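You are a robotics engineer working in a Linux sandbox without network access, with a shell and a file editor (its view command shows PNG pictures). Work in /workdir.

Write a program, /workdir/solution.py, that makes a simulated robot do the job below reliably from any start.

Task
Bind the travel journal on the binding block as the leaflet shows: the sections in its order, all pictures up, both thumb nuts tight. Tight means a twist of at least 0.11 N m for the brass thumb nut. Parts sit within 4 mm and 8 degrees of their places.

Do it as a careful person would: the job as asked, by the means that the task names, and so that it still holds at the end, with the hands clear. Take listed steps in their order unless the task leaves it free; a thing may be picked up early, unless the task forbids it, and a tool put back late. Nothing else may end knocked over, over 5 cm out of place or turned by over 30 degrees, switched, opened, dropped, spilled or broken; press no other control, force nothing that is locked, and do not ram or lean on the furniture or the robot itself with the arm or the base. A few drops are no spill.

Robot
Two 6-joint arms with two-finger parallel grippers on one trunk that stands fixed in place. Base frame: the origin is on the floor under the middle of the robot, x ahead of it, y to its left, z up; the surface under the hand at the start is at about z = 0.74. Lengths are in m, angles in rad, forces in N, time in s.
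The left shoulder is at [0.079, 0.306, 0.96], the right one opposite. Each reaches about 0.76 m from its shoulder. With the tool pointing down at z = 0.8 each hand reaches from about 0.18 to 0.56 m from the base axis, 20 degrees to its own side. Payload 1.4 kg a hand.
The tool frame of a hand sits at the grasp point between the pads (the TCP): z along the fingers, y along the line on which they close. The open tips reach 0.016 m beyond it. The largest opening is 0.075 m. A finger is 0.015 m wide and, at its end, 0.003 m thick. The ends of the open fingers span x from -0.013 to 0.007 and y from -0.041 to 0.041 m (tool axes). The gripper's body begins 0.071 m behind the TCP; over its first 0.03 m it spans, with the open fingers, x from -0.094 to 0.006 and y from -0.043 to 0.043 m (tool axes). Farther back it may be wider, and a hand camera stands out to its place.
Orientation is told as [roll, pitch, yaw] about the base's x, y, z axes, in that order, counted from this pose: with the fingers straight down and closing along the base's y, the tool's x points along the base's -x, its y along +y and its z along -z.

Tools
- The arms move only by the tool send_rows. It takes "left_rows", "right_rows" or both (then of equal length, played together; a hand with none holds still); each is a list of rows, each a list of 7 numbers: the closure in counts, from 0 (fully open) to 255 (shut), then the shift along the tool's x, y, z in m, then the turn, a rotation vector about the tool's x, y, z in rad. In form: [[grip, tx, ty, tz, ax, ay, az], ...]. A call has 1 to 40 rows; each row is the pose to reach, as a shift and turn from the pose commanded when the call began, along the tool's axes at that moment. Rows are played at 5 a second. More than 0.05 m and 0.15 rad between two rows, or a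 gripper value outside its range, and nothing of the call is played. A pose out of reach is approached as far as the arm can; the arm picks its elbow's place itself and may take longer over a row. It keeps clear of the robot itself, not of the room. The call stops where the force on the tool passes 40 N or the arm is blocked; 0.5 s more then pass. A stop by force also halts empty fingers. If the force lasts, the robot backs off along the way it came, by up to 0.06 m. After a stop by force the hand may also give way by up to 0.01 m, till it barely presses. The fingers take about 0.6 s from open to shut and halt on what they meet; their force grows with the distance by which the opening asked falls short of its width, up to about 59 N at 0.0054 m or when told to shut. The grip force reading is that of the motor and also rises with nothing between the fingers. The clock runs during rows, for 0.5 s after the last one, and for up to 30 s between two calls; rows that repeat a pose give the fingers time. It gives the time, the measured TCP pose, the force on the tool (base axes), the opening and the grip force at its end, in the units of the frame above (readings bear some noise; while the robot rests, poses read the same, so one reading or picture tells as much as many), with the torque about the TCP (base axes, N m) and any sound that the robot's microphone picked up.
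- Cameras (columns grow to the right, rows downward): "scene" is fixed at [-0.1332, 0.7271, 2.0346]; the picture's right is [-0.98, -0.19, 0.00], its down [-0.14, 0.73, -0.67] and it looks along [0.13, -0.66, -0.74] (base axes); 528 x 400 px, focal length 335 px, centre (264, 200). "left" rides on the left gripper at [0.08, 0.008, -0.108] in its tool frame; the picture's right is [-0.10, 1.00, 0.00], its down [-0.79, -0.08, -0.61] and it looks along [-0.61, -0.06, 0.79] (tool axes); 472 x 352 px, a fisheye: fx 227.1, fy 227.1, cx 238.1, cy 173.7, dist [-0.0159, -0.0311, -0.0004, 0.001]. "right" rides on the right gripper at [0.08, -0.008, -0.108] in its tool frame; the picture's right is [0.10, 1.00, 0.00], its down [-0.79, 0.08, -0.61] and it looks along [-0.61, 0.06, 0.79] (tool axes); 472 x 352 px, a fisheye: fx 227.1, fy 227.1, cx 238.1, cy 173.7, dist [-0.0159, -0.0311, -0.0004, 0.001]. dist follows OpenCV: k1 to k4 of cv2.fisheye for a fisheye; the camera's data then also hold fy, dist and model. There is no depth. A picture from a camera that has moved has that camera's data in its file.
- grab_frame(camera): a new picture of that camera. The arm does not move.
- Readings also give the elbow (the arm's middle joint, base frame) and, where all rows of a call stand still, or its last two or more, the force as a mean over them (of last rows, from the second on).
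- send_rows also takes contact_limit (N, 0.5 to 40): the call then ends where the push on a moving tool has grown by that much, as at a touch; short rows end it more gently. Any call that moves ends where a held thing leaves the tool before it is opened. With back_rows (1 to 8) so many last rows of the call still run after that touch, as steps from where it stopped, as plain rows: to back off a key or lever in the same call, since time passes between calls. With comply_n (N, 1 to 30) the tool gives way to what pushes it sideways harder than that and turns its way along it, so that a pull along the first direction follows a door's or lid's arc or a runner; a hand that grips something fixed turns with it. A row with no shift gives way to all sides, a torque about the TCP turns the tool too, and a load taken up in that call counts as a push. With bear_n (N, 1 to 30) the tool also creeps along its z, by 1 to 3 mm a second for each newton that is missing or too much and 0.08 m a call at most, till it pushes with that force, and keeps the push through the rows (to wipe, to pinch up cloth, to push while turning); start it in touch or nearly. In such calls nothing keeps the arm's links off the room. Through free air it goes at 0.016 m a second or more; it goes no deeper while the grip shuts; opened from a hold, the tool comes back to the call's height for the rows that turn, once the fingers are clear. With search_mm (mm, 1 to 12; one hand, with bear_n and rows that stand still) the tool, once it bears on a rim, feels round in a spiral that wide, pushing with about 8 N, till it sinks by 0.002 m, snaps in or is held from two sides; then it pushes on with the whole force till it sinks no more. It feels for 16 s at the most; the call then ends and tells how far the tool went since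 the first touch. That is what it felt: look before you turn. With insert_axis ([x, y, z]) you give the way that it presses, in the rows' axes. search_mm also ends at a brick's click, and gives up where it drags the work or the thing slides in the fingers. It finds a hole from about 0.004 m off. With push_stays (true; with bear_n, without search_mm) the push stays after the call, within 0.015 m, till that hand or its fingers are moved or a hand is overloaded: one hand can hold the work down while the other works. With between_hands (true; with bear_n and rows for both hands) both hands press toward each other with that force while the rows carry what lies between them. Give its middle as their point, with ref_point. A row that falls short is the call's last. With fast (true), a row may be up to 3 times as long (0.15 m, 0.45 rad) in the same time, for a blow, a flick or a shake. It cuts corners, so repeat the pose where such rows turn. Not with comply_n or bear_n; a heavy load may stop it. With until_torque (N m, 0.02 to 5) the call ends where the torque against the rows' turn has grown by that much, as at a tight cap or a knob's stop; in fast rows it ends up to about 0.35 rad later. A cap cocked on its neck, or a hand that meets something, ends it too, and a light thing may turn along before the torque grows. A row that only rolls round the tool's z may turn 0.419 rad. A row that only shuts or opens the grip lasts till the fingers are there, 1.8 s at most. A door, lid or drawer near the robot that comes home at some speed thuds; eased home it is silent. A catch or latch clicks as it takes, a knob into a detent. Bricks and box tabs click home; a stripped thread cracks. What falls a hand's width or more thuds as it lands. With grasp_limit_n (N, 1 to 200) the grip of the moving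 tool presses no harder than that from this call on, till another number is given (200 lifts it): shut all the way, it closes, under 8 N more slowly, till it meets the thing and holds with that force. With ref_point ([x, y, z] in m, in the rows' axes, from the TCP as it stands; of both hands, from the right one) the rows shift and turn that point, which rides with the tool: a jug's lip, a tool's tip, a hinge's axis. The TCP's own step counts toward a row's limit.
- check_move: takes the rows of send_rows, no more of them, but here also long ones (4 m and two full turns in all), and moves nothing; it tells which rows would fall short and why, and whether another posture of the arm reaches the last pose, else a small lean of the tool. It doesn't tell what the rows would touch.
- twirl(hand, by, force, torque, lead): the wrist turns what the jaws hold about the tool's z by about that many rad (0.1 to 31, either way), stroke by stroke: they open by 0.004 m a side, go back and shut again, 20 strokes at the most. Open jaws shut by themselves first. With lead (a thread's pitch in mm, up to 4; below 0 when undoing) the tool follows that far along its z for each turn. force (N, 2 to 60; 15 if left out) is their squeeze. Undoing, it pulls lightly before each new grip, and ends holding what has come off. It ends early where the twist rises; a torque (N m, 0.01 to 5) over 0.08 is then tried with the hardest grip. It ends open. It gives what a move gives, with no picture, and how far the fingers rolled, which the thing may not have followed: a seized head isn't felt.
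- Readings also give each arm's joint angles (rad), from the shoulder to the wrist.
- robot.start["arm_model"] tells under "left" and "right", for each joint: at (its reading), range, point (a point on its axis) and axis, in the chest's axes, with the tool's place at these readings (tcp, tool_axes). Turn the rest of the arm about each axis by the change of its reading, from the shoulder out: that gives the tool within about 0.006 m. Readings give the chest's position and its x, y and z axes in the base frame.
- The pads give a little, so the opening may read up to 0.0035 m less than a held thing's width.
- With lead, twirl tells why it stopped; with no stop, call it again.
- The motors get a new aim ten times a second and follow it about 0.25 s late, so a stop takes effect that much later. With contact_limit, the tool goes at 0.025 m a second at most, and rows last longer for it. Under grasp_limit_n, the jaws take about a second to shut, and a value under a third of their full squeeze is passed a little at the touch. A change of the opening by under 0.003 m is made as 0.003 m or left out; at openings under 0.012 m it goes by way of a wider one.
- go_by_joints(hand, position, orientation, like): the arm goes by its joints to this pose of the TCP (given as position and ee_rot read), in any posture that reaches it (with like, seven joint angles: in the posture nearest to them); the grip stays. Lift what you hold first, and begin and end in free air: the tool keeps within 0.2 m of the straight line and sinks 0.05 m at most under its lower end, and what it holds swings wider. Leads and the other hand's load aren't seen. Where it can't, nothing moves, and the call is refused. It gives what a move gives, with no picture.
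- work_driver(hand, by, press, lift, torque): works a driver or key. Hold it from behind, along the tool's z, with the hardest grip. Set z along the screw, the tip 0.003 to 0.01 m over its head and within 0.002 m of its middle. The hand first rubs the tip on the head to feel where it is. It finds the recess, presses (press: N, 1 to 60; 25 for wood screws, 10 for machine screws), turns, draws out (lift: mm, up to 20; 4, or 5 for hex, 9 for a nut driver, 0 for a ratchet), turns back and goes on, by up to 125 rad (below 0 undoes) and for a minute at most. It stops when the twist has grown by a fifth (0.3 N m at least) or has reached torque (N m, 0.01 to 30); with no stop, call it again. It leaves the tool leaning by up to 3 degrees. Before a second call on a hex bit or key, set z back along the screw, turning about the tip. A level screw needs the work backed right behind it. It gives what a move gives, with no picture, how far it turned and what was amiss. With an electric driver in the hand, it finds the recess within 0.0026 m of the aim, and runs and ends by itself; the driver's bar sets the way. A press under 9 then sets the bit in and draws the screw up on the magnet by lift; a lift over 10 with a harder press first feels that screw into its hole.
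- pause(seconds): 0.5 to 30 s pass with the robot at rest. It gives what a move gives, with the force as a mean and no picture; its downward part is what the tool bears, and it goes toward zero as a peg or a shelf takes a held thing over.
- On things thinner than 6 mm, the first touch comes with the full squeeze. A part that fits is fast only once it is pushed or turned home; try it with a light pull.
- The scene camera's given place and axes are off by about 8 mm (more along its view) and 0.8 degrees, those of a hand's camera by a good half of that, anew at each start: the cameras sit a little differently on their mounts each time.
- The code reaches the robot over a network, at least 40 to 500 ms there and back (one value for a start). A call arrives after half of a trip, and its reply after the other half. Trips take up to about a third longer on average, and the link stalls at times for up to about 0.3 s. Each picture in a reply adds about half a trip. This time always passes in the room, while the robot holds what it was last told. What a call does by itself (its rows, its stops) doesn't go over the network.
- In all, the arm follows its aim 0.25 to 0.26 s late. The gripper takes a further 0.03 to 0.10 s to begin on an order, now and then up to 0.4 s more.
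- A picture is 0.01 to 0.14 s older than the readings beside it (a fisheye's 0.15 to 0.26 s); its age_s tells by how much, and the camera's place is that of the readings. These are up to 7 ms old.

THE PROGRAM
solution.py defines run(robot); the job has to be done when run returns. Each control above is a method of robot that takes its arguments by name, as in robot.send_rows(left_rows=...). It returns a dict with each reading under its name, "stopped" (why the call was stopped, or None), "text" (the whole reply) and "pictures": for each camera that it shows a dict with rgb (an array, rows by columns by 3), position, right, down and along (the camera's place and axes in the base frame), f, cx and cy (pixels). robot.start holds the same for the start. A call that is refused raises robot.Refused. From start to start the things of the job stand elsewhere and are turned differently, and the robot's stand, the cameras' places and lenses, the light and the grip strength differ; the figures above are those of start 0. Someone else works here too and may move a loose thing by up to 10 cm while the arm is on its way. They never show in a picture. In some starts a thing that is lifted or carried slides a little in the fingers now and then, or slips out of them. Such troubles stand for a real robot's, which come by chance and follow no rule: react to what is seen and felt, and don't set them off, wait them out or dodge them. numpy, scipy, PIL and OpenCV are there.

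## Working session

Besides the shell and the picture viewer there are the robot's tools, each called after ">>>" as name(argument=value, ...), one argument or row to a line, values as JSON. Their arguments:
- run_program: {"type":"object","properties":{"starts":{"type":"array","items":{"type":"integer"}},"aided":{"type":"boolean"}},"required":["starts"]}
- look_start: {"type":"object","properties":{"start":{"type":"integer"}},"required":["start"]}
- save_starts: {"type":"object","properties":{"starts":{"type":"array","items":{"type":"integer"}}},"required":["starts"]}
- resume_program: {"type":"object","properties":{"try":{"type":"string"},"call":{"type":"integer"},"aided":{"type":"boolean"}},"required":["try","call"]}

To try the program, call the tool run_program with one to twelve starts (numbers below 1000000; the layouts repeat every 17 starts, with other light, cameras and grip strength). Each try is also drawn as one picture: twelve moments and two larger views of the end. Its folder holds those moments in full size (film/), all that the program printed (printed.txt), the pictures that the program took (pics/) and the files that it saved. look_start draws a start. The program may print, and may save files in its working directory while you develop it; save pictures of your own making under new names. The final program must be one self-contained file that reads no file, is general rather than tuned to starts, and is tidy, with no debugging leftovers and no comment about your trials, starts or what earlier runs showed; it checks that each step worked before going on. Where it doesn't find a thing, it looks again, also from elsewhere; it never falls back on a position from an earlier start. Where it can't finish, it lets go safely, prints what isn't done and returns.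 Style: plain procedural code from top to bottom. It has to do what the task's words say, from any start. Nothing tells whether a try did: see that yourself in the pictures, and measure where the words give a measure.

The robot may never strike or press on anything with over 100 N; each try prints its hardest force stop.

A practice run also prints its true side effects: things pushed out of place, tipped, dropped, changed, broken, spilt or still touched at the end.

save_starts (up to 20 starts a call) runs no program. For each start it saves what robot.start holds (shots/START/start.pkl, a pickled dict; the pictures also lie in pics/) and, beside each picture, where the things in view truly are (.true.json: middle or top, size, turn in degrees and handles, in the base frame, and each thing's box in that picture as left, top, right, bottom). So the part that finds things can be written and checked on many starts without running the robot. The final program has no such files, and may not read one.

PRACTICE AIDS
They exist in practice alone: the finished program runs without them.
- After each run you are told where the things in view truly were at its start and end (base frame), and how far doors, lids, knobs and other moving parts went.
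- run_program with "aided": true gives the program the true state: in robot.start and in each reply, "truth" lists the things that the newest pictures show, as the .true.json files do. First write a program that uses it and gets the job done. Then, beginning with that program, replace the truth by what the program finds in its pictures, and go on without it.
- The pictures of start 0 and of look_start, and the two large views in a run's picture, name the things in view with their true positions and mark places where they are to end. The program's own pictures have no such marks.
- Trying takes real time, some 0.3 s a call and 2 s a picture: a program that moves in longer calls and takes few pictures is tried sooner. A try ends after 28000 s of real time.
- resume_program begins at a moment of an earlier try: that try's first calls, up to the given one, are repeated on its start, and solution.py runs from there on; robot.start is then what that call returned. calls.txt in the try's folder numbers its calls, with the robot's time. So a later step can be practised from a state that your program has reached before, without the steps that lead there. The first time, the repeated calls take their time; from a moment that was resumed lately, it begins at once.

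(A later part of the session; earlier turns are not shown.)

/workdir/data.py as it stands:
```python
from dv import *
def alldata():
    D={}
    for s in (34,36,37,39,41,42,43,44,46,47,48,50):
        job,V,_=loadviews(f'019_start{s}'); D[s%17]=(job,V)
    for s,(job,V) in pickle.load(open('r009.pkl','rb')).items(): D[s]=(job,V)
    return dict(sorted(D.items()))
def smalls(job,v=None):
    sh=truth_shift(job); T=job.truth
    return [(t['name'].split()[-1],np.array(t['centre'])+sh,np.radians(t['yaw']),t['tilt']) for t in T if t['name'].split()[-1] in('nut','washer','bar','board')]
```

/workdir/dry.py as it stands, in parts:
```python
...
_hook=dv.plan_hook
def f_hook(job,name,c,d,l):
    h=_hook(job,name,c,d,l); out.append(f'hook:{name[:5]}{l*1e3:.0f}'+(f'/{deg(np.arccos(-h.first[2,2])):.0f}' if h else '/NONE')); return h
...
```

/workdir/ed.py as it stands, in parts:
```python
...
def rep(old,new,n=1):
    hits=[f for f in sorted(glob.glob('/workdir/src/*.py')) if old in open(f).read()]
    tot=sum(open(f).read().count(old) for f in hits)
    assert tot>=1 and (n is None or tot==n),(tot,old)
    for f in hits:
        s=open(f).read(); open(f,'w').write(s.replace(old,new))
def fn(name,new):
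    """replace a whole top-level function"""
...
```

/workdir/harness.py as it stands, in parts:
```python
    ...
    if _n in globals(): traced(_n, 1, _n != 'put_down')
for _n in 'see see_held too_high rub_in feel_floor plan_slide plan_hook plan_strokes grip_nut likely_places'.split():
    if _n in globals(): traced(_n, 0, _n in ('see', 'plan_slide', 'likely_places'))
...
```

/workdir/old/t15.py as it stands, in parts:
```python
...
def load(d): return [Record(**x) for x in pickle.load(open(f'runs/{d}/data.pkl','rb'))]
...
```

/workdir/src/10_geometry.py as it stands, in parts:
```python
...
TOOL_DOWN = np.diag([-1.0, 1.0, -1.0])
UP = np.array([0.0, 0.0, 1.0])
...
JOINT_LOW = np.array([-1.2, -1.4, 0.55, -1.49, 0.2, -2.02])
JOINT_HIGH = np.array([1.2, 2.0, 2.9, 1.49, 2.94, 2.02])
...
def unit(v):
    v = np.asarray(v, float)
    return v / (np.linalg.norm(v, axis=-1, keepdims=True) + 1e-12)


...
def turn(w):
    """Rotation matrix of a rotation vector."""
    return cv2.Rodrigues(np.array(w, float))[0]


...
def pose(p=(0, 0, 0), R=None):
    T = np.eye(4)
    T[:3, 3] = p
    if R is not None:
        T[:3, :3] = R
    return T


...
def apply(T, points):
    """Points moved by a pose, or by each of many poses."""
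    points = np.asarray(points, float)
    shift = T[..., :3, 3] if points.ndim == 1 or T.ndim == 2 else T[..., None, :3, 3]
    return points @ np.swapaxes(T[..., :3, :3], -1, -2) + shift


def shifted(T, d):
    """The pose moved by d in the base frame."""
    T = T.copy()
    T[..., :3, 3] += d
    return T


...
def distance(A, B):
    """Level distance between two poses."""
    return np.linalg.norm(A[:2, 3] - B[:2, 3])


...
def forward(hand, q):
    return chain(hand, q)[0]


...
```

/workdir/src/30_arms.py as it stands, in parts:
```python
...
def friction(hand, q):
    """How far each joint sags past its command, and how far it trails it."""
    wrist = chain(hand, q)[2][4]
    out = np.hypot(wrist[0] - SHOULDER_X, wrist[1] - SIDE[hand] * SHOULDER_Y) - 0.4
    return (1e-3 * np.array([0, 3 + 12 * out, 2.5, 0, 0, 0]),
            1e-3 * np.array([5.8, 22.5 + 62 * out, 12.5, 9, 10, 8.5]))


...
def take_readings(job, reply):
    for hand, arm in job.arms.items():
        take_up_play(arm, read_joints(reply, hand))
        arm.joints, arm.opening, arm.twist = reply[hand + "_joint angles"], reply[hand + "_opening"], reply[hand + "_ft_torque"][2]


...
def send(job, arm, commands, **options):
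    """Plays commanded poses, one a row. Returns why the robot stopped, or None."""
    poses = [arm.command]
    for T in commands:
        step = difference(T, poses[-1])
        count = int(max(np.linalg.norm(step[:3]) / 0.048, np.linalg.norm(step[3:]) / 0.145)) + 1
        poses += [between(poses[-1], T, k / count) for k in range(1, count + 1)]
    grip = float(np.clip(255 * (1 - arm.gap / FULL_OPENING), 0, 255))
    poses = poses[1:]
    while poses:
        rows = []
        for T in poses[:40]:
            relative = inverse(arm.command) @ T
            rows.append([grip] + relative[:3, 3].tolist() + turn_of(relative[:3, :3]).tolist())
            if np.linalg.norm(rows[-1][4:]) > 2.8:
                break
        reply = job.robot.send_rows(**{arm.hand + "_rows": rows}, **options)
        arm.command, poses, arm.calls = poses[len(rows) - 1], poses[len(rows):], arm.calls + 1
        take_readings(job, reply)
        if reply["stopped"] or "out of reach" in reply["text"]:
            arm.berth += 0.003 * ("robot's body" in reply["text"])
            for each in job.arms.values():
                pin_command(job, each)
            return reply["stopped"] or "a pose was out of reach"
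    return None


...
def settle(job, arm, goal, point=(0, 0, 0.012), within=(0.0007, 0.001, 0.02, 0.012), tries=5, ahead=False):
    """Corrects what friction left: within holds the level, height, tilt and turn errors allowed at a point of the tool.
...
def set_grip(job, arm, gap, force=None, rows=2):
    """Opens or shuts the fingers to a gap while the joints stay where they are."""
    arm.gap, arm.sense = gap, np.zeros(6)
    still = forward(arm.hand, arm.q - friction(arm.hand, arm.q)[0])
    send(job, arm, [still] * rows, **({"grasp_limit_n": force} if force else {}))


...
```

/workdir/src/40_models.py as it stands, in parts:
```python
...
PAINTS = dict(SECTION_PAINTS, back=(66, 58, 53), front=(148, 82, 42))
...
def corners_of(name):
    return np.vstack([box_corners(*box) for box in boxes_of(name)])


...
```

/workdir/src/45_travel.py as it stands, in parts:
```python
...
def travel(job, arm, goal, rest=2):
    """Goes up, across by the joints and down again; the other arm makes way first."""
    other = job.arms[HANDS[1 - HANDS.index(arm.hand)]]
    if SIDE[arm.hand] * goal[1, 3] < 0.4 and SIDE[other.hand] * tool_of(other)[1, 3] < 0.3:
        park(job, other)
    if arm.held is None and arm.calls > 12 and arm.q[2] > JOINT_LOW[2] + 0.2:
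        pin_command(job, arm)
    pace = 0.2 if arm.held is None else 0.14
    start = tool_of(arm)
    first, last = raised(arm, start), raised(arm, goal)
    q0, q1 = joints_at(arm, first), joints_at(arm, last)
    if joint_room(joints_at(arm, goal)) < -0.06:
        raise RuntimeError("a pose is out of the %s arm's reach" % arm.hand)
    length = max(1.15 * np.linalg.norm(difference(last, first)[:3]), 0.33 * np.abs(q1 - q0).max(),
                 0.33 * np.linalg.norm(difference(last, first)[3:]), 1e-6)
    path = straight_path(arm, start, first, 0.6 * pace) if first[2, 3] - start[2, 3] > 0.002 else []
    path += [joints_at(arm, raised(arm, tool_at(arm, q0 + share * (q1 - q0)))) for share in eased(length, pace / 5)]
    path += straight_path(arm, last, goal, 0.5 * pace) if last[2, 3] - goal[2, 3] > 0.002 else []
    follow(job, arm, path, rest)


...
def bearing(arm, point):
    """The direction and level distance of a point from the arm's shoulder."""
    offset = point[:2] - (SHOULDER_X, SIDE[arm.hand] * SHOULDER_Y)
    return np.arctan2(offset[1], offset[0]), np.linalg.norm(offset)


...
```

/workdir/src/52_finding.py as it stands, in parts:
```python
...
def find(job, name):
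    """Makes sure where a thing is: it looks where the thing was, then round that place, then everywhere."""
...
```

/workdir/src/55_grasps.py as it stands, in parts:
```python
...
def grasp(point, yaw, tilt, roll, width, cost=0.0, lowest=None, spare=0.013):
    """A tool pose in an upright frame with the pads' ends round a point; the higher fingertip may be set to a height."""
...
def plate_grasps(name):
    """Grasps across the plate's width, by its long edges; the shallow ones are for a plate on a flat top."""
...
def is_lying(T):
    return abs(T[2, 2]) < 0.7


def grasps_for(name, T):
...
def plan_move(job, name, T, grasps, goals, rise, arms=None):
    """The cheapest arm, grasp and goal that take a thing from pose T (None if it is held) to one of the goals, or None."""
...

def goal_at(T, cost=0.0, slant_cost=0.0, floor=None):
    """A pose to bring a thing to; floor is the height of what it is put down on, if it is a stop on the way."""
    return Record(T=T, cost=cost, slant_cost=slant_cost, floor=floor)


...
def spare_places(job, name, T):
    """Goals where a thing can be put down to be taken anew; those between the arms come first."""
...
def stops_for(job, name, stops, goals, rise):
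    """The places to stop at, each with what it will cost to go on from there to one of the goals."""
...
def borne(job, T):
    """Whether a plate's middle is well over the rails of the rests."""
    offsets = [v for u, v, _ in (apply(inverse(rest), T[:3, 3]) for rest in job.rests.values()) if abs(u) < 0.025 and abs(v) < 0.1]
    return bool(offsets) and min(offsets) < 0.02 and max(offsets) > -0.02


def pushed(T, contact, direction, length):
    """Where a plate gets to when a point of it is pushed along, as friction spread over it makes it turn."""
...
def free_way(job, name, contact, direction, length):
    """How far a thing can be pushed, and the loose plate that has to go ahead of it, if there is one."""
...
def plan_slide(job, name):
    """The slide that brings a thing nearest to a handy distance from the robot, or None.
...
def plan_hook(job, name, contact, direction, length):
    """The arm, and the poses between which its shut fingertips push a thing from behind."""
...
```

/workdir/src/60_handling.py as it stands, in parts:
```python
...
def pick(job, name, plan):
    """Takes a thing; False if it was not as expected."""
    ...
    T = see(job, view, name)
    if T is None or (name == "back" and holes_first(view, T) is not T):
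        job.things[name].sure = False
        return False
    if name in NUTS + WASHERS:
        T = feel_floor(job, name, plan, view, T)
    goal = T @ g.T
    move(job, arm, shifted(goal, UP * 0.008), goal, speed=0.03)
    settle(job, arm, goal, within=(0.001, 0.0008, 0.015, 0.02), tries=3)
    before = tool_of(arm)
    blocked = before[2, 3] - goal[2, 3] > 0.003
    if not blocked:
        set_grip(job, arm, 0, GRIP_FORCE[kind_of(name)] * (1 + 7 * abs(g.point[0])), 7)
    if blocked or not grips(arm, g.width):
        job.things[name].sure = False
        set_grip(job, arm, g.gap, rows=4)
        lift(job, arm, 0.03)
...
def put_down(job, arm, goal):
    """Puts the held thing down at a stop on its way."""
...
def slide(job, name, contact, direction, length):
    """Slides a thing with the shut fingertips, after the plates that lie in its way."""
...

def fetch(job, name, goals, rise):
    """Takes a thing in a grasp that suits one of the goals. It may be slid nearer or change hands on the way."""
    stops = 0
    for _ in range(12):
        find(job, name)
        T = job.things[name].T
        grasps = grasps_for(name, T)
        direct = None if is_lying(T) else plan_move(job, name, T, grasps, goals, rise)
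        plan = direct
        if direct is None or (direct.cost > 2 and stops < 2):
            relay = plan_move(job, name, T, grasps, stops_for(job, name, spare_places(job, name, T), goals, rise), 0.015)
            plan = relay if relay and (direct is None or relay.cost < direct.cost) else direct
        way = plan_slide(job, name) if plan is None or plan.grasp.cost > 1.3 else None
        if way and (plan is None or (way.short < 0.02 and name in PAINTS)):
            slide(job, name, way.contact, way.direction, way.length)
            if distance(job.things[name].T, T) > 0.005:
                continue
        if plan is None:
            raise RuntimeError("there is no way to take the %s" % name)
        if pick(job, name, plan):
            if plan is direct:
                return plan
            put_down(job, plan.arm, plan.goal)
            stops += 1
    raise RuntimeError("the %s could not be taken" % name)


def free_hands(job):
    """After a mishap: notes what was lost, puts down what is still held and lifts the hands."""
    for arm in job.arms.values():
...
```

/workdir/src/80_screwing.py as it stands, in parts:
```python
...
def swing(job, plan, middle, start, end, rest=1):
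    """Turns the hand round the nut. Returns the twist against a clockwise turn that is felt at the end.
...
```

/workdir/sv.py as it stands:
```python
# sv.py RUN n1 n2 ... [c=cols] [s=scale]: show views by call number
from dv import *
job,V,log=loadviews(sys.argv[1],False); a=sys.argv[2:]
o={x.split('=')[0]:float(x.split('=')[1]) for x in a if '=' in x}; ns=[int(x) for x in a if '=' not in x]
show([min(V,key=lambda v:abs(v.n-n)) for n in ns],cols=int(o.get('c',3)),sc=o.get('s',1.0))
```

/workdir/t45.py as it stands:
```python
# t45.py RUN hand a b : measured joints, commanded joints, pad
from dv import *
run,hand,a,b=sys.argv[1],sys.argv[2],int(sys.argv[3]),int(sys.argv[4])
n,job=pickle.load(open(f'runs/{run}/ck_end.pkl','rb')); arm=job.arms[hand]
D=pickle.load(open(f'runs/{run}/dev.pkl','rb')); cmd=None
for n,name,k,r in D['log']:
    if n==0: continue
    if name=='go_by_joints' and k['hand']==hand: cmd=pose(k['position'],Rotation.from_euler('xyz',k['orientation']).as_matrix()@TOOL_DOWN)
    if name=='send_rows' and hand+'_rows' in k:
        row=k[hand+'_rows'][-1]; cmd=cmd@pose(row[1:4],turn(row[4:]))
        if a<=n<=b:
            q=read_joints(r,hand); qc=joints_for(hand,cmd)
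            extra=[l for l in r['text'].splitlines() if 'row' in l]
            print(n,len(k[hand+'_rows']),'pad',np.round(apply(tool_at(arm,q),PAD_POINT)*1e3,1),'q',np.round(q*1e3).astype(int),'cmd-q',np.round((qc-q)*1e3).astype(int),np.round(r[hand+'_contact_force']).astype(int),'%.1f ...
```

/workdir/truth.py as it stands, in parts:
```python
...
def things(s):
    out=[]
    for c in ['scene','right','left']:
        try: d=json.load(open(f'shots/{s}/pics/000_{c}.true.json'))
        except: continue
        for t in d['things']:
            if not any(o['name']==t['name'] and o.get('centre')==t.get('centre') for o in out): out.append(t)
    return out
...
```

```bash
cd /workdir && python t45.py 032_start10 left 299 327 | cut -c1-135; python t45.py 032_start8 left 470 487 | cut -c1-135;  python t45.py 032_start8 left 414 420 | cut -c1-135; awk '$1>=410 && $1<=432' runs/032_start8/trace.txt | grep "pick\|see \|settle" | cut -c1-100; python sv.py 032_start10 300 310 320 c=3
```

```text
299 20 pad [647.  197.2 781.7] q [ -61 1265  635  892 2187 1218] cmd-q [ 6 23 -3 -8 -6 -4] [-1  0  0] 69.0 
301 13 pad [643.6 196.6 752. ] q [ -61 1318  642  857 2193 1232] cmd-q [  0  18  17 -19  12   6] [-2  0  0] 69.0 
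302 3 pad [648.8 195.1 758.6] q [ -63 1307  644  841 2193 1232] cmd-q [  2 -32  -5  -5   0   0] [ 0  1 -1] 69.0 
303 3 pad [645.6 195.3 754.2] q [ -63 1312  648  846 2193 1232] cmd-q [ 0 26 -7 15  0  0] [-2 -2  1] 69.0 
304 3 pad [642.7 195.4 759.2] q [ -63 1293  665  855 2193 1232] cmd-q [  0 -21 -20   8   0   0] [ 2 -1 -1] 69.0 
305 4 pad [641.8 195.5 757.5] q [ -63 1295  667  855 2193 1232] cmd-q [ 0 -7 -5  0  0  0] [ 4  0 -1] 69.0 
306 8 pad [644.2 195.4 791.9] q [ -63 1253  618  932 2193 1232] cmd-q [  0 -24 -26  23   0   0] [ 0  0 -2] 69.0 
307 26 pad [620.3 132.4 826.6] q [-302  915 1145  449 1547  -37] cmd-q [ -5  20  19 -18 -11  -9] [0 0 0] 75.0 
309 26 pad [641.7 196.1 779.9] q [-148 1288  539  991 1901 1178] cmd-q [  5  16   5 -29  10   7] [-4  0  1] 70.0 
311 12 pad [642.7 196.9 752.4] q [-143 1347  527  956 1913 1190] cmd-q [  4  22  11 -24   1   8] [3 1 6] 70.0 
312 3 pad [651.7 196.2 762.6] q [-143 1333  524  934 1910 1189] cmd-q [  0 -27   0  -9 -12   1] [4 0 0] 70.0 
313 3 pad [645.2 197.2 752.1] q [-145 1344  536  939 1903 1189] cmd-q [  2  27 -15  15  -7   0] [-4  0  1] 70.0 
314 3 pad [650.8 194.2 761.7] q [-148 1337  518  939 1905 1189] cmd-q [  3 -35  15 -12  15   0] [ 4  0 -1] 70.0 
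315 4 pad [654.6 193.7 768.4] q [-148 1330  510  937 1905 1189] cmd-q [0 2 5 2 0 0] [-3  1  0] 70.0 
316 8 pad [649.3 195.1 799.1] q [-147 1246  559  970 1905 1189] cmd-q [ -1 -32   4  16   0   0] [ 4 -1  0] 70.0 
317 26 pad [621.9 133.9 825.6] q [-300  925 1129  459 1543  -37] cmd-q [ -5  20  17 -20  -7  -9] [0 1 0] 75.0 
319 27 pad [646.4 197.  780.3] q [ -63 1222  731  826 2184 1260] cmd-q [  6  22  17 -20  15   6] [-1  0  0] 70.0 
321 13 pad [646.8 195.6 752.9] q [ -63 1278  728  782 2193 1269] cmd-q [  0  26   9 -18   9   8] [-1  1  3] 70.0 
322 3 pad [651.9 195.9 756.6] q [ -63 1274  726  766 2189 1267] cmd-q [  0 -34  -1 -11 -13   2] [ 2 -1  0] 70.0 
323 3 pad [651.1 197.2 753.4] q [ -63 1285  712  778 2182 1269] cmd-q [ 0 19 11  5 -8 -2] [-5  1  1] 70.0 
324 3 pad [649.6 196.1 755.8] q [ -65 1281  709  791 2182 1269] cmd-q [  2 -34   0  -1  17   0] [-1  0 -1] 70.0 
325 7 pad [651.6 195.9 759.1] q [ -65 1283  693  799 2182 1267] cmd-q [ 0 -7 13 -8  0  2] [-1  0  0] 55.0 
326 7 pad [652.4 195.9 781.6] q [ -65 1253  665  852 2182 1267] cmd-q [  0 -30 -20  13   0   0] [ 0  1 -2] 55.0 
470 23 pad [610.4  78.  776.7] q [-269 1246  693  831 2180 1044] cmd-q [  4  22  20 -28  14 -15] [1 0 1] 69.0 
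472 11 pad [611.7  76.4 754.9] q [-271 1274  726  761 2180 1044] cmd-q [  2  40 -25  10  16   0] [-1  0  1] 69.0 
473 3 pad [612.1  75.4 758.4] q [-272 1255  754  740 2182 1044] cmd-q [  1 -21 -31  12  17   0] [ 4 -1 -1] 69.0 
474 3 pad [610.1  75.5 751.2] q [-272 1260  773  719 2184 1035] cmd-q [  0  25 -22  10  16  -6] [2 1 3] 69.0 
475 3 pad [613.9  74.4 761.8] q [-272 1239  778  714 2184 1035] cmd-q [  0 -24 -23   2   0   0] [ 2  0 -2] 69.0 
476 4 pad [612.9  74.7 759.7] q [-272 1243  777  716 2184 1035] cmd-q [ 0 -9 -2 -2  0  0] [ 2  0 -1] 69.0 
477 8 pad [612.4  75.4 789.3] q [-271 1190  766  775 2184 1035] cmd-q [ -1 -20 -51  35   0   0] [ 0  1 -1] 69.0 
478 25 pad [586.7  68.2 830. ] q [-421 1124  668  916 1562  -70] cmd-q [ -8  43 -33   3 -13 -13] [-1  1  1] 75.1 
480 26 pad [609.9  91.2 778.8] q [-246 1210  757  812 2186 1068] cmd-q [  6  38  -6 -10  16   9] [0 0 0] 69.9 
482 12 pad [611.2  92.2 758.5] q [-243 1243  773  763 2189 1075] cmd-q [  5  35   0 -12  15   7] [-1  0  1] 69.9 
483 3 pad [612.5  91.3 756.2] q [-244 1246  778  747 2189 1073] cmd-q [ 1 35 -8 -4 18  2] [0 0 0] 69.9 
484 3 pad [612.2  90.1 761.3] q [-244 1232  789  745 2196 1073] cmd-q [  0 -23 -14   2  14   0] [ 5 -1 -1] 69.9 
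485 3 pad [607.3  91.4 752. ] q [-244 1236  815  731 2196 1073] cmd-q [  0  30 -29   0   0   0] [-1  0  0] 69.9 
486 7 pad [606.3  91.3 751.2] q [-244 1227  838  714 2198 1075] cmd-q [  0   4 -26  17  -2  -2] [3 0 2] 55.7 
487 7 pad [603.4  92.1 769.1] q [-244 1189  840  757 2198 1075] cmd-q [  0 -28 -38  19   0   0] [ 0 -1 -1] 55.7 
415 11 pad [545.2 341.8 756.5] q [   3  970 1258  878 1568 1703] cmd-q [ -3  29  -7  -6 -10  12] [ 0 -1  1] 69.3 
416 3 pad [547.6 341.8 757.9] q [   3  967 1258  871 1568 1703] cmd-q [  0 -30  -2 -12 -12   0] [ 3  0 -1] 69.3 
417 3 pad [548.2 341.8 755.4] q [   3  967 1269  853 1568 1703] cmd-q [  0  -4 -14   0   0   0] [ 1  0 -1] 69.3 
418 3 pad [550.3 341.3 761.4] q [   2  956 1265  859 1568 1703] cmd-q [  1 -24 -13   6   0   0] [ 3  0 -1] 69.3 
419 4 pad [547.9 341.6 758.8] q [   3  958 1272  857 1569 1703] cmd-q [-1 -6 -9  2 -1  0] [ 3 -1  0] 69.3 
420 8 pad [545.6 341.8 788. ] q [   3  904 1250  937 1568 1703] cmd-q [  0 -25 -30  16   1   0] [ 1  0 -1] 69.3 
 411   1022  pick blue L c0.2 p[-18.   0.   0.] t0 r0 y-0
 414   1036   see blue -> <545.8 324.1 758.2 y-101.4 l0.0>
 418   1043   settle  -> 4.522
 420   1047   pick -> False
 422   1054  pick blue L c0.3 p[-33.   0.   0.] t0 r0 y-0
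 424   1062   see blue -> <545.2 323.7 757.8 y-101.3 l0.0>
 426   1066   settle  -> 0.3797
 429   1071   pick -> True
 431   1078  see block 0.15 -> <497.1 90.4 770.1 y-84.7 l0.0>
```

View /workdir/v/a.png

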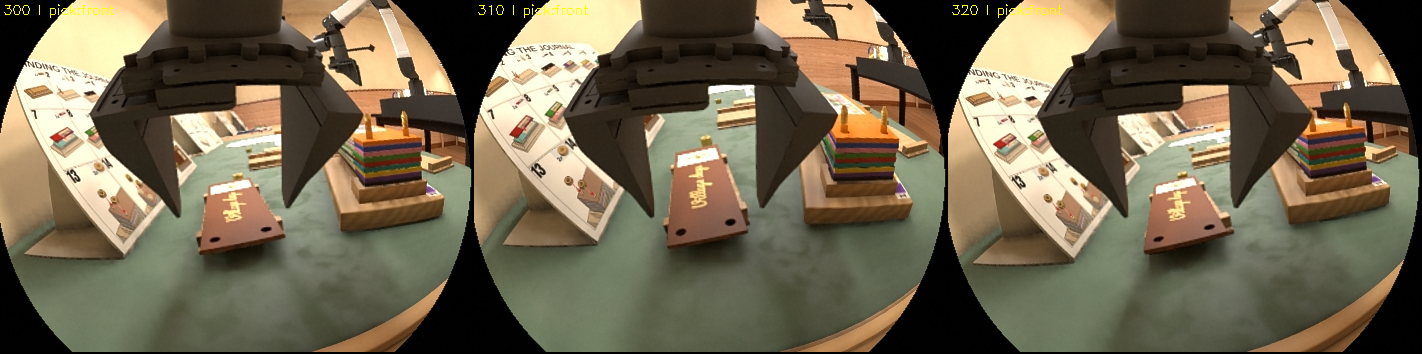

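```bash
cd /workdir && cat > e10.py <<'E'
from ed import *
fn('pin_command','''def resting_command(arm):
    """The commanded pose under which the joints stay where they are."""
    return forward(arm.hand, np.clip(arm.q - friction(arm.hand, arm.q)[0], JOINT_LOW - 0.03, JOINT_HIGH + 0.03))


def pin_command(job, arm):
    """Commands the pose that the arm has, so that the commanded pose is known again: a stop resets it, and it drifts."""
    T = resting_command(arm)
    angles = Rotation.from_matrix(T[:3, :3] @ TOOL_DOWN).as_euler("xyz")
    try:
        reply = job.robot.go_by_joints(hand=arm.hand, position=T[:3, 3].tolist(), orientation=angles.tolist(), like=list(arm.joints))
    except job.robot.Refused:
        return
    take_readings(job, reply)
    arm.command, arm.sense, arm.calls = T, np.zeros(6), 0
''')
rep('''            for each in job.arms.values():
                pin_command(job, each)
''','''            for each in job.arms.values():
                each.command = resting_command(each)
                pin_command(job, each)
''')
rep('''    still = forward(arm.hand, arm.q - friction(arm.hand, arm.q)[0])
    send(job, arm, [still] * rows, ''','''    send(job, arm, [resting_command(arm)] * rows, ''')
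rep('settle(job, arm, goal, within=(0.001, 0.0008, 0.015, 0.02), tries=3)','settle(job, arm, goal, within=(0.001, 0.0012, 0.015, 0.02), tries=3)')
rep('''        if way and (plan is None or (way.short < 0.02 and name in PAINTS)):''','''        if way and (plan is None or (name in PAINTS and (way.short < 0.02 or plan.cost > 4.5))):''')
E
python e10.py; cat ed.py | head -30;  python dry.py 15 7 0 13 | sed 's/| wa:.*//; s/ ba:.*| fr/ fr/'; cat > t50.py <<'E'
from dv import *
import glob
deg=np.degrees
for s in sys.argv[1:]:
    n,job=pickle.load(open(sorted(glob.glob(f'runs/03*_start{s}/ck_10.pkl'))[-1],'rb'))
    B=job.things['block'].T; T0=job.things['front'].T
    goals=[goal_at(shifted(B@pose((0,0,.039)),UP*.013),slant_cost=1)]
    d=unit(T0[:3,1]*(1,1,0)); d=d*-np.sign(d[0]); out=[]
    for u in (-.07,.07):
        c=np.array([u,0,0]); way,_=free_way(job,'front',c,d,0.06)
        for l in (0,0.02,way):
            T=pushed(T0,c,d,l); p=plan_move(job,'front',T,plate_grasps('front'),goals,0.012)
            h=plan_hook(job,'front',c,d,l) if l else None
            out.append(f"u{u*1e3:.0f} l{l*1e3:.0f}{'/h%.0f'%deg(np.arccos(-h.first[2,2])) if h else ''}: "+(f"{p.arm.hand[0]}{p.cost:.1f}[u{p.grasp.point[0]*1e3:.0f},t{deg(p.grasp.tilt):.0f},r{deg(np.arcsin(p.grasp.T[2,1])):.0f}]" if p else 'None'))
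    print(s,' | '.join(out))
E
python t50.py 15 7 0 2 10 8 3
```

```text
import glob
def rep(old,new,n=1):
    hits=[f for f in sorted(glob.glob('/workdir/src/*.py')) if old in open(f).read()]
    tot=sum(open(f).read().count(old) for f in hits)
    assert tot>=1 and (n is None or tot==n),(tot,old)
    for f in hits:
        s=open(f).read(); open(f,'w').write(s.replace(old,new))
def fn(name,new):
    """replace a whole top-level function"""
    import re
    for f in sorted(glob.glob('/workdir/src/*.py')):
        s=open(f).read(); m=re.search(r'^def %s\(.*?(?=\n\n\n|\n*\Z)'%name,s,re.S|re.M)
        if m:
            t=s[:m.start()]+new.strip('\n')+s[m.end():] if new else s[:m.start()].rstrip('\n')+s[m.end():]
            open(f,'w').write(t); return
    raise KeyError(name)
15 fr:hook:front35/39 FAIL 
7 fr:hook:front40/48 R2.3[u18,t39,r0] 
0 fr:R3.7[u73,t-33,r6] 
13 fr:hook:front40/33 L2.1 
15 u-70 l0: None | u-70 l20/h39: None | u-70 l35/h39: None | u70 l0: None | u70 l20/h51: r4.0[u33,t39,r-9] | u70 l45/h54: r2.7[u18,t39,r-3]
7 u-70 l0: r5.2[u73,t39,r-9] | u-70 l20/h45: None | u-70 l45/h45: l3.7[u-73,t39,r6] | u70 l0: r5.2[u73,t39,r-9] | u70 l20/h51: r3.3[u33,t39,r-6] | u70 l45/h48: r2.1[u18,t39,r0]
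0 u-70 l0: r3.8[u73,t-33,r6] | u-70 l20/h42: None | u-70 l30/h42: l5.0[u-73,t-33,r-9] | u70 l0: r3.8[u73,t-33,r6] | u70 l20/h33: None | u70 l10/h33: None
2 u-70 l0: l4.0[u-73,t39,r9] | u-70 l20: None | u-70 l5/h48: l3.5[u-73,t39,r6] | u70 l0: l4.0[u-73,t39,r9] | u70 l20/h39: None | u70 l50/h39: r4.6[u73,t39,r3]
10 u-70 l0: l3.8[u-73,t39,r6] | u-70 l20/h27: l1.4[u-33,t39,r0] | u-70 l25/h24: l1.2[u-33,t39,r0] | u70 l0: l3.8[u-73,t39,r6] | u70 l20/h57: None | u70 l50: None
8 u-70 l0: l1.7[u-18,t39,r3] | u-70 l20/h30: l0.9[u-18,t33,r0] | u-70 l15/h30: l1.0[u-18,t39,r0] | u70 l0: l1.7[u-18,t39,r3] | u70 l20/h36: l2.5[u-18,t33,r9] | u70 l20/h36: l2.5[u-18,t33,r9]
3 u-70 l0: r3.3[u33,t39,r-6] | u-70 l20/h27: l2.1[u-18,t39,r6] | u-70 l50/h27: l0.8[u-18,t33,r0] | u70 l0: r3.3[u33,t39,r-6] | u70 l20/h30: r2.1[u33,t39,r0] | u70 l35/h30: r2.0[u18,t39,r0]
```

```bash
cd /workdir && cat > e11.py <<'E'
from ed import *
fn('plan_slide','''def plan_slide(job, name, price, to_beat):
    """The slide that brings a thing nearest to a handy distance from the robot, or None.

    A plate on a short rest cannot go far; one of its ends is swung round instead, if the price of taking it falls by that.
    """
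    T = job.things[name].T
    middle = apply(T, corners_of(name).mean(0))
    arm = min(job.arms.values(), key=lambda arm: bearing(arm, middle)[1])

    def shortfall(point):
        return max(bearing(arm, point)[1] - (0.51 if name in PAINTS else 0.56), 0.243 - point[0])

    def ways(contacts, directions, length):
        options = [Record(contact=contact, direction=direction, length=free_way(job, name, contact, direction, length)[0])
                   for contact, direction in product(contacts, directions)]
        return [way for way in options if way.length > 0.008 and shortfall(middle) > 0.01]

    angle = 0.0 if middle[0] < 0.243 else bearing(arm, middle)[0] + np.pi
    directions = [turn((0, 0, angle + off))[:, 0] for off in (0, 0.35, -0.35, 0.7, -0.7)]
    length = min(shortfall(middle) / 0.9, 0.15)
    if name in PAINTS and borne(job, T):
        directions = [unit(T[:3, 1] * (1, 1, 0)) * np.sign(T[:3, 1] @ directions[0])]
        if not borne(job, shifted(T, min(length, 0.045) * directions[0])):
            swings = [(price(pushed(T, **vars(way))), way) for way in ways(np.outer((-0.07, 0.07), (1, 0, 0)), directions, min(length, 0.04))
                      if plan_hook(job, name, **vars(way))]
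            cost, way = min(swings, key=lambda swing: swing[0], default=(np.inf, None))
            return way if cost < to_beat - 1 or to_beat == np.inf else None
    left = [(shortfall(middle + way.length * way.direction), way) for way in ways([np.zeros(3)], directions, length)]
    short, way = min(left, key=lambda option: option[0], default=(np.inf, None))
    return way if to_beat == np.inf or (short < 0.02 and name in PAINTS) else None
''')
fn('fetch','''def fetch(job, name, goals, rise):
    """Takes a thing in a grasp that suits one of the goals. It may be slid nearer or change hands on the way."""
    def best_plan(T):
        grasps = grasps_for(name, T)
        direct = None if is_lying(T) else plan_move(job, name, T, grasps, goals, rise)
        if cost_of(direct) <= 2 or (direct and stops >= 2):
            return direct
        relay = plan_move(job, name, T, grasps, stops_for(job, name, spare_places(job, name, T), goals, rise), 0.015)
        return min(direct, relay, key=cost_of)

    stops = 0
    for _ in range(12):
        find(job, name)
        T = job.things[name].T
        plan = best_plan(T)
        way = plan_slide(job, name, lambda T: cost_of(best_plan(T)), cost_of(plan)) if plan is None or plan.grasp.cost > 1.3 else None
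        if way:
            slide(job, name, way.contact, way.direction, way.length)
            if distance(job.things[name].T, T) > 0.005:
                continue
        if plan is None:
            raise RuntimeError("there is no way to take the %s" % name)
        if pick(job, name, plan):
            if plan.goal in goals:
                return plan
            put_down(job, plan.arm, plan.goal)
            stops += 1
    raise RuntimeError("the %s could not be taken" % name)
''')
rep('''def goal_at(T, cost''','''def cost_of(plan):
    return plan.cost if plan else np.inf


def goal_at(T, cost''')
rep('if plan.goal in goals:','if any(plan.goal is goal for goal in goals):')
E
python e11.py; grep -n "class Record\|Record =" -A3 src/10_geometry.py | head; (python dry.py 15 0 2 7 8 10 3 1 9 > d1.txt 2>&1 &) ; python dry.py 13 5 11 4 12 6 14 16 > d2.txt 2>&1; sleep 15; cat d1.txt d2.txt | sed 's/| wa:.*//; s/ ba:>[^|]*//'; grep -n "plan_slide" harness.py
```

```text
Traceback (most recent call last):
  File "/workdir/dry.py", line 50, in <module>
    try: dv.fetch(job,name,goals,rise).arm.held=None
         ~~~~~~~~^^^^^^^^^^^^^^^^^^^^^
  File "/workdir/src/60_handling.py", line 166, in fetch
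    way = plan_slide(job, name, lambda T: cost_of(best_plan(T)), cost_of(plan)) if plan is None or plan.grasp.cost > 1.3 else None
          ~~~~~~~~~~^^^^^^^^^^^^^^^^^^^^^^^^^^^^^^^^^^^^^^^^^^^^^^^^^^^^^^^^^^^
  File "/workdir/src/55_grasps.py", line 271, in plan_slide
    if plan_hook(job, name, **vars(way))]
       ~~~~~~~~~^^^^^^^^^^^^^^^^^^^^^^^^
TypeError: f_hook() got an unexpected keyword argument 'contact'
Traceback (most recent call last):
  File "/workdir/dry.py", line 50, in <module>
    try: dv.fetch(job,name,goals,rise).arm.held=None
         ~~~~~~~~^^^^^^^^^^^^^^^^^^^^^
  File "/workdir/src/60_handling.py", line 166, in fetch
    way = plan_slide(job, name, lambda T: cost_of(best_plan(T)), cost_of(plan)) if plan is None or plan.grasp.cost > 1.3 else None
          ~~~~~~~~~~^^^^^^^^^^^^^^^^^^^^^^^^^^^^^^^^^^^^^^^^^^^^^^^^^^^^^^^^^^^
  File "/workdir/src/55_grasps.py", line 271, in plan_slide
    if plan_hook(job, name, **vars(way))]
       ~~~~~~~~~^^^^^^^^^^^^^^^^^^^^^^^^
TypeError: f_hook() got an unexpected keyword argument 'contact'
85:for _n in 'see see_held too_high rub_in feel_floor plan_slide plan_hook plan_strokes grip_nut likely_places'.split():
86:    if _n in globals(): traced(_n, 0, _n in ('see', 'plan_slide', 'likely_places'))
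```

```bash
cd /workdir && sed -i 's/^def f_hook(job,name,c,d,l):/def f_hook(job,name,contact,direction,length):\n    c,d,l=contact,direction,length/' dry.py && sed -i "s/for _n in 'see see_held\(.*\)/for _n in 'see see_held\1/; s/_n in ('see', 'plan_slide', 'likely_places')/_n in ('see', 'likely_places')/" harness.py; (python dry.py 15 0 2 7 8 10 3 1 9 > d1.txt 2>&1 &) ; python dry.py 13 5 11 4 12 6 14 16 > d2.txt 2>&1; sleep 15; cat d1.txt d2.txt | sed 's/| wa:.*//; s/ ba:>[^|]*//'; sed -n 20,100p harness.py
```

```text
15| te:hook:green50/0 hook:blue60/3 hook:teal65/21 L0.7 | pi:hook:pink85/24 R1.7 | fr:hook:front35/39 hook:front40/51 hook:front40/51 hook:front10/54 R3.0[u18,t39,r-3] 
0| te:hook:green105/18 hook:blue122/30 hook:teal140/54 L1.8 | pi:hook:pink50/21 R0.9 | fr:hook:front30/42 hook:front10/33 R3.7[u73,t-33,r6] 
2| te:hook:green80/0 hook:blue85/9 hook:teal90/30 L1.8 | pi:hook:pink85/24 R1.5 | fr:hook:front40/39 L3.9[u-73,t39,r6] 
7| te:hook:green60/0 hook:blue70/3 hook:teal75/21 L0.7 | pi:hook:pink65/15 R1.5 | fr:hook:front40/45 hook:front40/48 hook:front40/48 hook:front10/54 hook:front10/48 R2.3[u18,t39,r0] 
8| te:hook:green70/0 hook:blue80/3 hook:teal85/24 L0.2 | pi:hook:pink100/24 R1.6 
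10| te:hook:green65/0 hook:blue75/6 hook:teal80/24 L0.3 | pi:hook:pink90/24 R1.8 | fr:hook:front25/27 hook:front40/54 hook:front25/27 L1.2 
3| fr:hook:front40/27 hook:front35/30 hook:front40/27 L1.0 
1| nu:>R2.4[u0,t-30,r-0] (0.34,0.07) L0.0 | lt0:4.1 | lt0:4.1 2s
9| pi:>R3.0[u33,t-33,r0] L0.2 
13| te:hook:green65/0 hook:blue75/3 hook:teal80/24 L0.6 | pi:hook:pink105/24 R1.9 | fr:hook:front40/33 hook:front40/51 hook:front40/33 hook:front10/42 hook:front10/57 L2.1 
5| ye:hook:teal15/0 hook:blue20/0 hook:green25/0 hook:yello35/42 L0.1 | or:hook:orang40/45 R0.9 | lt0:4.1 | lt0:4.1 2s
11| ba:hook:back15/36 hook:back30/51 hook:back15/36 L1.2 | pu:>R2.5[u0,t-24,r0] R0.6 | ye:hook:blue10/0 hook:green15/0 hook:yello25/42 L0.9 | re:>R2.3[u-18,t-12,r0] R0.6 | or:hook:orang25/42 >R2.9[u0,t-33,r0] R0.6 | nu:>R2.6[u0,t37,r0] (0.29,-0.02) R0.1 | lt0:4.1 | lt0:4.1 2s
4
12
6| lt0:4.1 | lt0:4.1 1s
14| lt0:4.1 | lt0:4.1 1s
16
            try:
                r = f(**k)
            except s.Refused as e:
                say(f'[REFUSED {n}: {e}]'); raise
            s.t = r.get('time', s.t); s.truth = r.get('truth', s.truth)
            if 'left_position' in r: s.last = r
            s.log.append((s.n, n, k, {a: b for a, b in r.items() if a not in ('pictures', 'truth')}))
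            if r.get('stopped'): say(f'[STOPPED {n}: {r["stopped"]}]')
            for line in r.get('text', '').splitlines():
                if 'sound' in line.lower() or 'heard' in line.lower(): say('[SOUND ' + line + ']')
            return r
        return g


def say(text):
    TR.file.write(f'{TR.robot.n:4d} {TR.robot.t:6.0f} ' + ' ' * TR.depth + text + '\n'); TR.file.flush()


def brief(x):
    if x is None or isinstance(x, (bool, np.bool_, str, int)): return str(x)
    if isinstance(x, (float, np.floating)): return f'{x:.4g}'
    if isinstance(x, np.ndarray) and x.shape == (4, 4):
        return '<%.1f %.1f %.1f y%.1f l%.1f>' % (*(x[:3, 3] * 1e3), np.degrees(yaw_of(x)), np.degrees(np.arccos(np.clip(abs(x[2, 2]), 0, 1))))
    if isinstance(x, np.ndarray): return str(np.round(x * 1e3, 1)) if x.size < 7 else '.'
    if isinstance(x, Record):
        d = vars(x)
        if 'robot' in d: return ''
        if 'hand' in d and 'image' not in d: return x.hand[0].upper()
        if 'grasp' in d and 'goal' in d:
            g = x.grasp; R = g.T[:3, :3]
            return f"{x.arm.hand[0].upper()} c{x.cost:.1f} p{brief(g.point)} t{np.degrees(g.tilt):.0f} r{np.degrees(np.arcsin(R[2,1])):.0f} y{np.degrees(np.arctan2(-R[0,1],R[1,1])):.0f}" + (' via' + brief(x.goal.T) if x.goal.floor else '')
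        if 'support' in d: return f"fit s{x.support:.2f} v{x.seen:.2f} m{d.get('merit', 0):.2f} {brief(x.T)}"
        if 'low' in d and 'tilt' in d: return f"{x.arm.hand[0].upper()} t{np.degrees(x.tilt):.0f} {x.low:.2f}..{x.high:.2f}"
        if 'first' in d: return f"{x.arm.hand[0].upper()} {brief(x.first)} {brief(x.last)}"
        if 'short' in d: return f"c{brief(x.contact)} d{brief(x.direction)} l{x.length:.3f} short{x.short:.3f}"
        return ''
    if isinstance(x, (tuple, list)): return '(' + ','.join(brief(y) for y in x) + ')' if len(x) < 5 else '.'
    return ''


def traced(name, nest, args=True, when=None):
    f = globals()[name]

    def g(*a, **k):
        caller = sys._getframe(1).f_code.co_name
        if when and caller not in when: return f(*a, **k)
        head = name + ' ' + (' '.join(filter(None, (brief(x) for x in a))) if args else '')
        if nest: say(head); TR.depth += 1
        t0 = time.process_time()
        try:
            r = f(*a, **k)
        except RuntimeError as e:
            if not getattr(e, 'said', 0): say(f'!! {name}: {e}'); e.said = 1
            raise
        finally:
            TR.depth -= nest
        dt = time.process_time() - t0
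        if not nest: say(head + ' -> ' + brief(r) + (f' ({dt:.0f}s cpu)' if dt > 3 else ''))
        elif r is not None: say(' ' + name + ' -> ' + brief(r))
        return r
    globals()[name] = g


for _n in 'survey feel_nut set_bar stand_bar_on_block lay_plate put_washer put_nut square_stack tighten pick put_down slide inspect_small inspect_plate find_block free_hands bar_is_seated plate_is_down clear_away'.split():
    if _n in globals(): traced(_n, 1, _n != 'put_down')
for _n in 'see see_held too_high rub_in feel_floor plan_slide plan_hook plan_strokes grip_nut likely_places'.split():
    if _n in globals(): traced(_n, 0, _n in ('see', 'likely_places'))
traced('plan_move', 0, False); traced('settle', 0, False); traced('swing', 0, False); traced("look_at_block", 0, False)
traced('fit_outline', 0, False, ("look_at_block", "plate_is_down", 'grip_nut', 'see', 'inspect_plate'))
traced('fit_small', 0, False, ('see', 'bar_is_seated', 'thread_ring', 'tighten', 'inspect_small'))
_set_grip = set_grip


def set_grip(job, arm, gap, *a, **k):
    _set_grip(job, arm, gap, *a, **k)
    if gap == 0: say(f'shut -> {arm.opening * 1e3:.1f}')


_look = look
```

```bash
cd /workdir && sed -i "s/if 'short' in d: return f\"c{brief(x.contact)} d{brief(x.direction)} l{x.length:.3f} short{x.short:.3f}\"/if 'contact' in d: return f\"c{brief(x.contact)} d{brief(x.direction)} l{x.length:.3f}\"/" harness.py && grep -n "def past_things" -A14 src/50_survey.py; grep -n "def past_load" -A8 src/*.py | cut -d- -f3-; grep -n "def boxes_of" -A16 src/40_models.py; sed -n '/^def survey(job)/,$p' src/50_survey.py; grep -n "def loadviews" -A22 dv.py
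```

```text
120:def past_things(job, view, names):
121-    """The view without what these things hide."""
122-    for name in names:
123-        view = without(view, apply(job.things[name].T, corners_of(name)))
124-    return view
125-
126-
127-def small_places(job, views, kind, hidden):
128-    """Where the views show parts of this kind, apart from the hidden things."""
129-    views = [past_things(job, view, hidden) for view in views]
130-    return agreed_places([(view, fit) for view in views for fit in spot_small(view, kind)], kind)
131-
132-
133-def read_order(job, views):
134-    """The sections from the bottom up, by the numbered colours on the block."""
src/50_survey.py:114:def past_load(view):
    """The view without what the held thing hides."""
    held = view.arm.held
    return view if held is None else without(view, apply(tool_at(view.arm, view.q) @ held.T, corners_of(held.name)))


def past_things(job, view, names):
    """The view without what these things hide."""
    for name in names:
173:def boxes_of(name):
174-    """Boxes, each as its lowest and highest corner, that hold a thing."""
175-    if name in PAINTS:
176-        return [(np.r_[-PLATE_HALF, -thickness(name)], np.r_[PLATE_HALF, 0])]
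177-    if name == "block":
178-        return [(np.r_[-BLOCK_HALF, TABLE_Z - BLOCK_Z], np.r_[BLOCK_HALF, BLOCK_BASE]),
179-                ((-0.09, -0.034, BLOCK_BASE), (-0.057, 0.034, 0)), ((-0.057, -0.022, BLOCK_BASE), (0.087, 0.022, 0))]
180-    if name == "bar":
181-        return [(np.r_[-BAR_HALF, 0], np.r_[BAR_HALF, BAR_THICKNESS])] + [
182-            ((-POST_RADIUS, y - POST_RADIUS, 0), (POST_RADIUS, y + POST_RADIUS, POST_TOP)) for y in (POST_Y, -POST_Y)]
183-    half = np.array((NUT_RADIUS, NUT_RADIUS, NUT_HEIGHT / 2) if kind_of(name) == "nut" else
184-                    (WASHER_RADIUS, WASHER_RADIUS, WASHER_HEIGHT / 2))
185-    return [(-half, half)]
186-
187-
188-def corners_of(name):
189-    return np.vstack([box_corners(*box) for box in boxes_of(name)])
def survey(job):
    """Calibrates the arms and finds the things."""
    for arm in job.arms.values():
        pin_command(job, arm)
    for arm in job.arms.values():
        learn_mount(job, arm)
    views = []
    for offset in ((0, 0, 0), (0.05, -0.04, 0.02), (-0.03, 0.05, -0.01)):
        views += survey_views(job, offset)
        if len(job.things) < 5:
            calibrate_roughly(job, views)
        place_flat_things(job, views)
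        missing = [name for name in FLAT_THINGS if name not in job.things]
        if not missing:
            break
    if missing:
        raise RuntimeError("not found: " + ", ".join(missing))
    job.rests = {name: levelled(job.things[name].T, REST_Z) for name in PAINTS}
    for view in views:
        note_bare_table(job, placed(view))
    for kind, names in (("bar", ["bar"]), ("nut", NUTS), ("washer", WASHERS)):
        for name, place in zip(names, small_places(job, views, kind, list(job.things))):
            job.things[name] = thing_at(place.T, sure=False)
    job.order = read_order(job, views + [look_at(job, job.things["block"].T[:3, 3], 0.08)])


def new_job(robot):
    return Record(robot=robot, arms={hand: new_arm(hand, robot.start) for hand in HANDS}, sightings=[],
                  errors=np.zeros(30), things={}, rests={}, bare=np.zeros(TABLE_POINTS.shape[:2]), failed_grasps=[])
101:def loadviews(d,recal=True):
102-    D=pickle.load(open(f'/workdir/runs/{d}/dev.pkl','rb')); job=pickle.load(open(f'/workdir/runs/{d}/ck_end.pkl','rb'))[1]; V=[]
103-    for x in D['views']:
104-        v=Record(**x); v.arm=job.arms[v.hand]; v.image=v.rgb.astype(np.float32)/GREY; v.clear=clear_mask(v.lens,v.arm.mount,v.opening)
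105-        if recal: placed(v)
106-        V.append(v)
107-    return job,V,D['log']
108-def mm(T): return np.round(np.r_[T[:3,3]*1000,np.degrees(yaw_of(T))],1)
109-def show(V,out='v/a.png',cols=3,sc=1.2):
110-    ims=[]
111-    for v in V:
112-        im=cv2.resize(np.ascontiguousarray(v.rgb[::-1,::-1,::-1]),None,fx=sc,fy=sc,interpolation=cv2.INTER_CUBIC)
113-        cv2.putText(im,f'{v.n} {v.hand[0]} {v.tag}',(3,14),0,0.45,(0,255,255),1); ims.append(im)
114-    sheet(ims,out,cols)
115-def all_truth(job):
116-    out=[]
117-    for T in [job.robot.start.get('truth')]+[v['truth'] for v in job.robot.views]:
118-        for t in T or []:
119-            if 'centre' in t and not any(o['name']==t['name'] and np.linalg.norm(np.subtract(o['centre'],t['centre']))<0.004 for o in out): out.append(t)
120-    return out
121-def report(job):
122-    T=truth_poses(all_truth(job))
123-    print('errors',job.errors[:15]*1e3,job.errors[15:]*1e3,len(job.sightings))
```

```bash
cd /workdir && for d in runs/029_start14 runs/031_* runs/032_*; do echo -n "${d#runs/}: "; awk '/put_washer [fs]/ {k="w"} /put_nut [fs]/ {k="n"} /square_stack/ {k=""} /too_high/ {a=1} /look_at_block|inspect|pick /{a=0} /fit_small/ && k!="" && a {printf "%s[%s %s %s z%s] ", k, $6,$7,$8,$11} /!! put_(washer|nut).*post/ {printf "!! "}' $d/trace.txt; echo; done; sed -n '/^def washer_outline/,/^def outline_of/p' src/40_models.py
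```

```text
029_start14: w[s0.82 v1.00 m0.82 z813.1] w[s0.85 v1.00 m0.67 z813.8] n[s0.82 v1.00 m0.82 z827.5] n[s0.79 v1.00 m0.79 z829.3] 
031_start0: w[s0.73 v1.00 m0.60 z811.0] w[s0.45 v1.00 m0.38 z812.1] w[s0.73 v1.00 m0.58 z810.3] n[s0.69 v0.92 m0.69 z826.8] n[s0.82 v1.00 m0.82 z827.2] 
031_start16: w[s0.82 v1.00 m0.65 z812.7] w[s0.79 v1.00 m0.64 z813.6] n[s0.95 v1.00 m0.95 z829.1] n[s0.87 v1.00 m0.87 z827.7] 
031_start2: w[s0.88 v1.00 m0.79 z812.1] w[s0.76 v1.00 m0.66 z812.5] n[s0.90 v0.76 m0.83 z828.8] n[s0.84 v1.00 m0.84 z826.5] 
031_start4: 
032_start1: w[s0.91 v1.00 m0.85 z812.6] w[s0.79 v1.00 m0.71 z814.3] n[s0.79 v1.00 m0.76 z827.4] n[s0.89 v1.00 m0.89 z829.5] 
032_start10: w[s0.79 v1.00 m0.66 z813.3] w[s0.79 v1.00 m0.71 z813.3] n[s0.79 v1.00 m0.79 z829.3] n[s0.82 v1.00 m0.82 z827.7] 
032_start11: w[s0.79 v1.00 m0.69 z814.4] w[s0.88 v1.00 m0.76 z812.8] n[s0.85 v0.89 m0.85 z828.5] n[s0.89 v1.00 m0.79 z828.2] 
032_start15: 
032_start3: w[s0.88 v1.00 m0.79 z813.0] w[s0.85 v1.00 m0.70 z813.2] n[s0.74 v1.00 m0.74 z828.2] n[s0.84 v1.00 m0.84 z826.7] 
032_start4: 
032_start7: w[s0.85 v1.00 m0.76 z814.2] w[s0.73 v1.00 m0.65 z813.9] n[s0.68 v0.97 m0.68 z825.9] n[s0.92 v1.00 m0.92 z827.8] 
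032_start8: w[s0.39 v1.00 m0.06 z811.0] w[s0.52 v1.00 m0.00 z809.1] !! 
def washer_outline(eye):
    top = (0, 0, WASHER_HEIGHT / 2)
    return [arc_edge(top, WASHER_RADIUS, arc_toward(-eye, 24, 3.01), 1, like_any),
            arc_edge(top, 0.0034, arc_toward(-eye, 9, 1.9), -1, like_brighter)]


def kind_of(name):
    return "plate" if name in PAINTS else name.split()[-1]


def outline_of(name):
```

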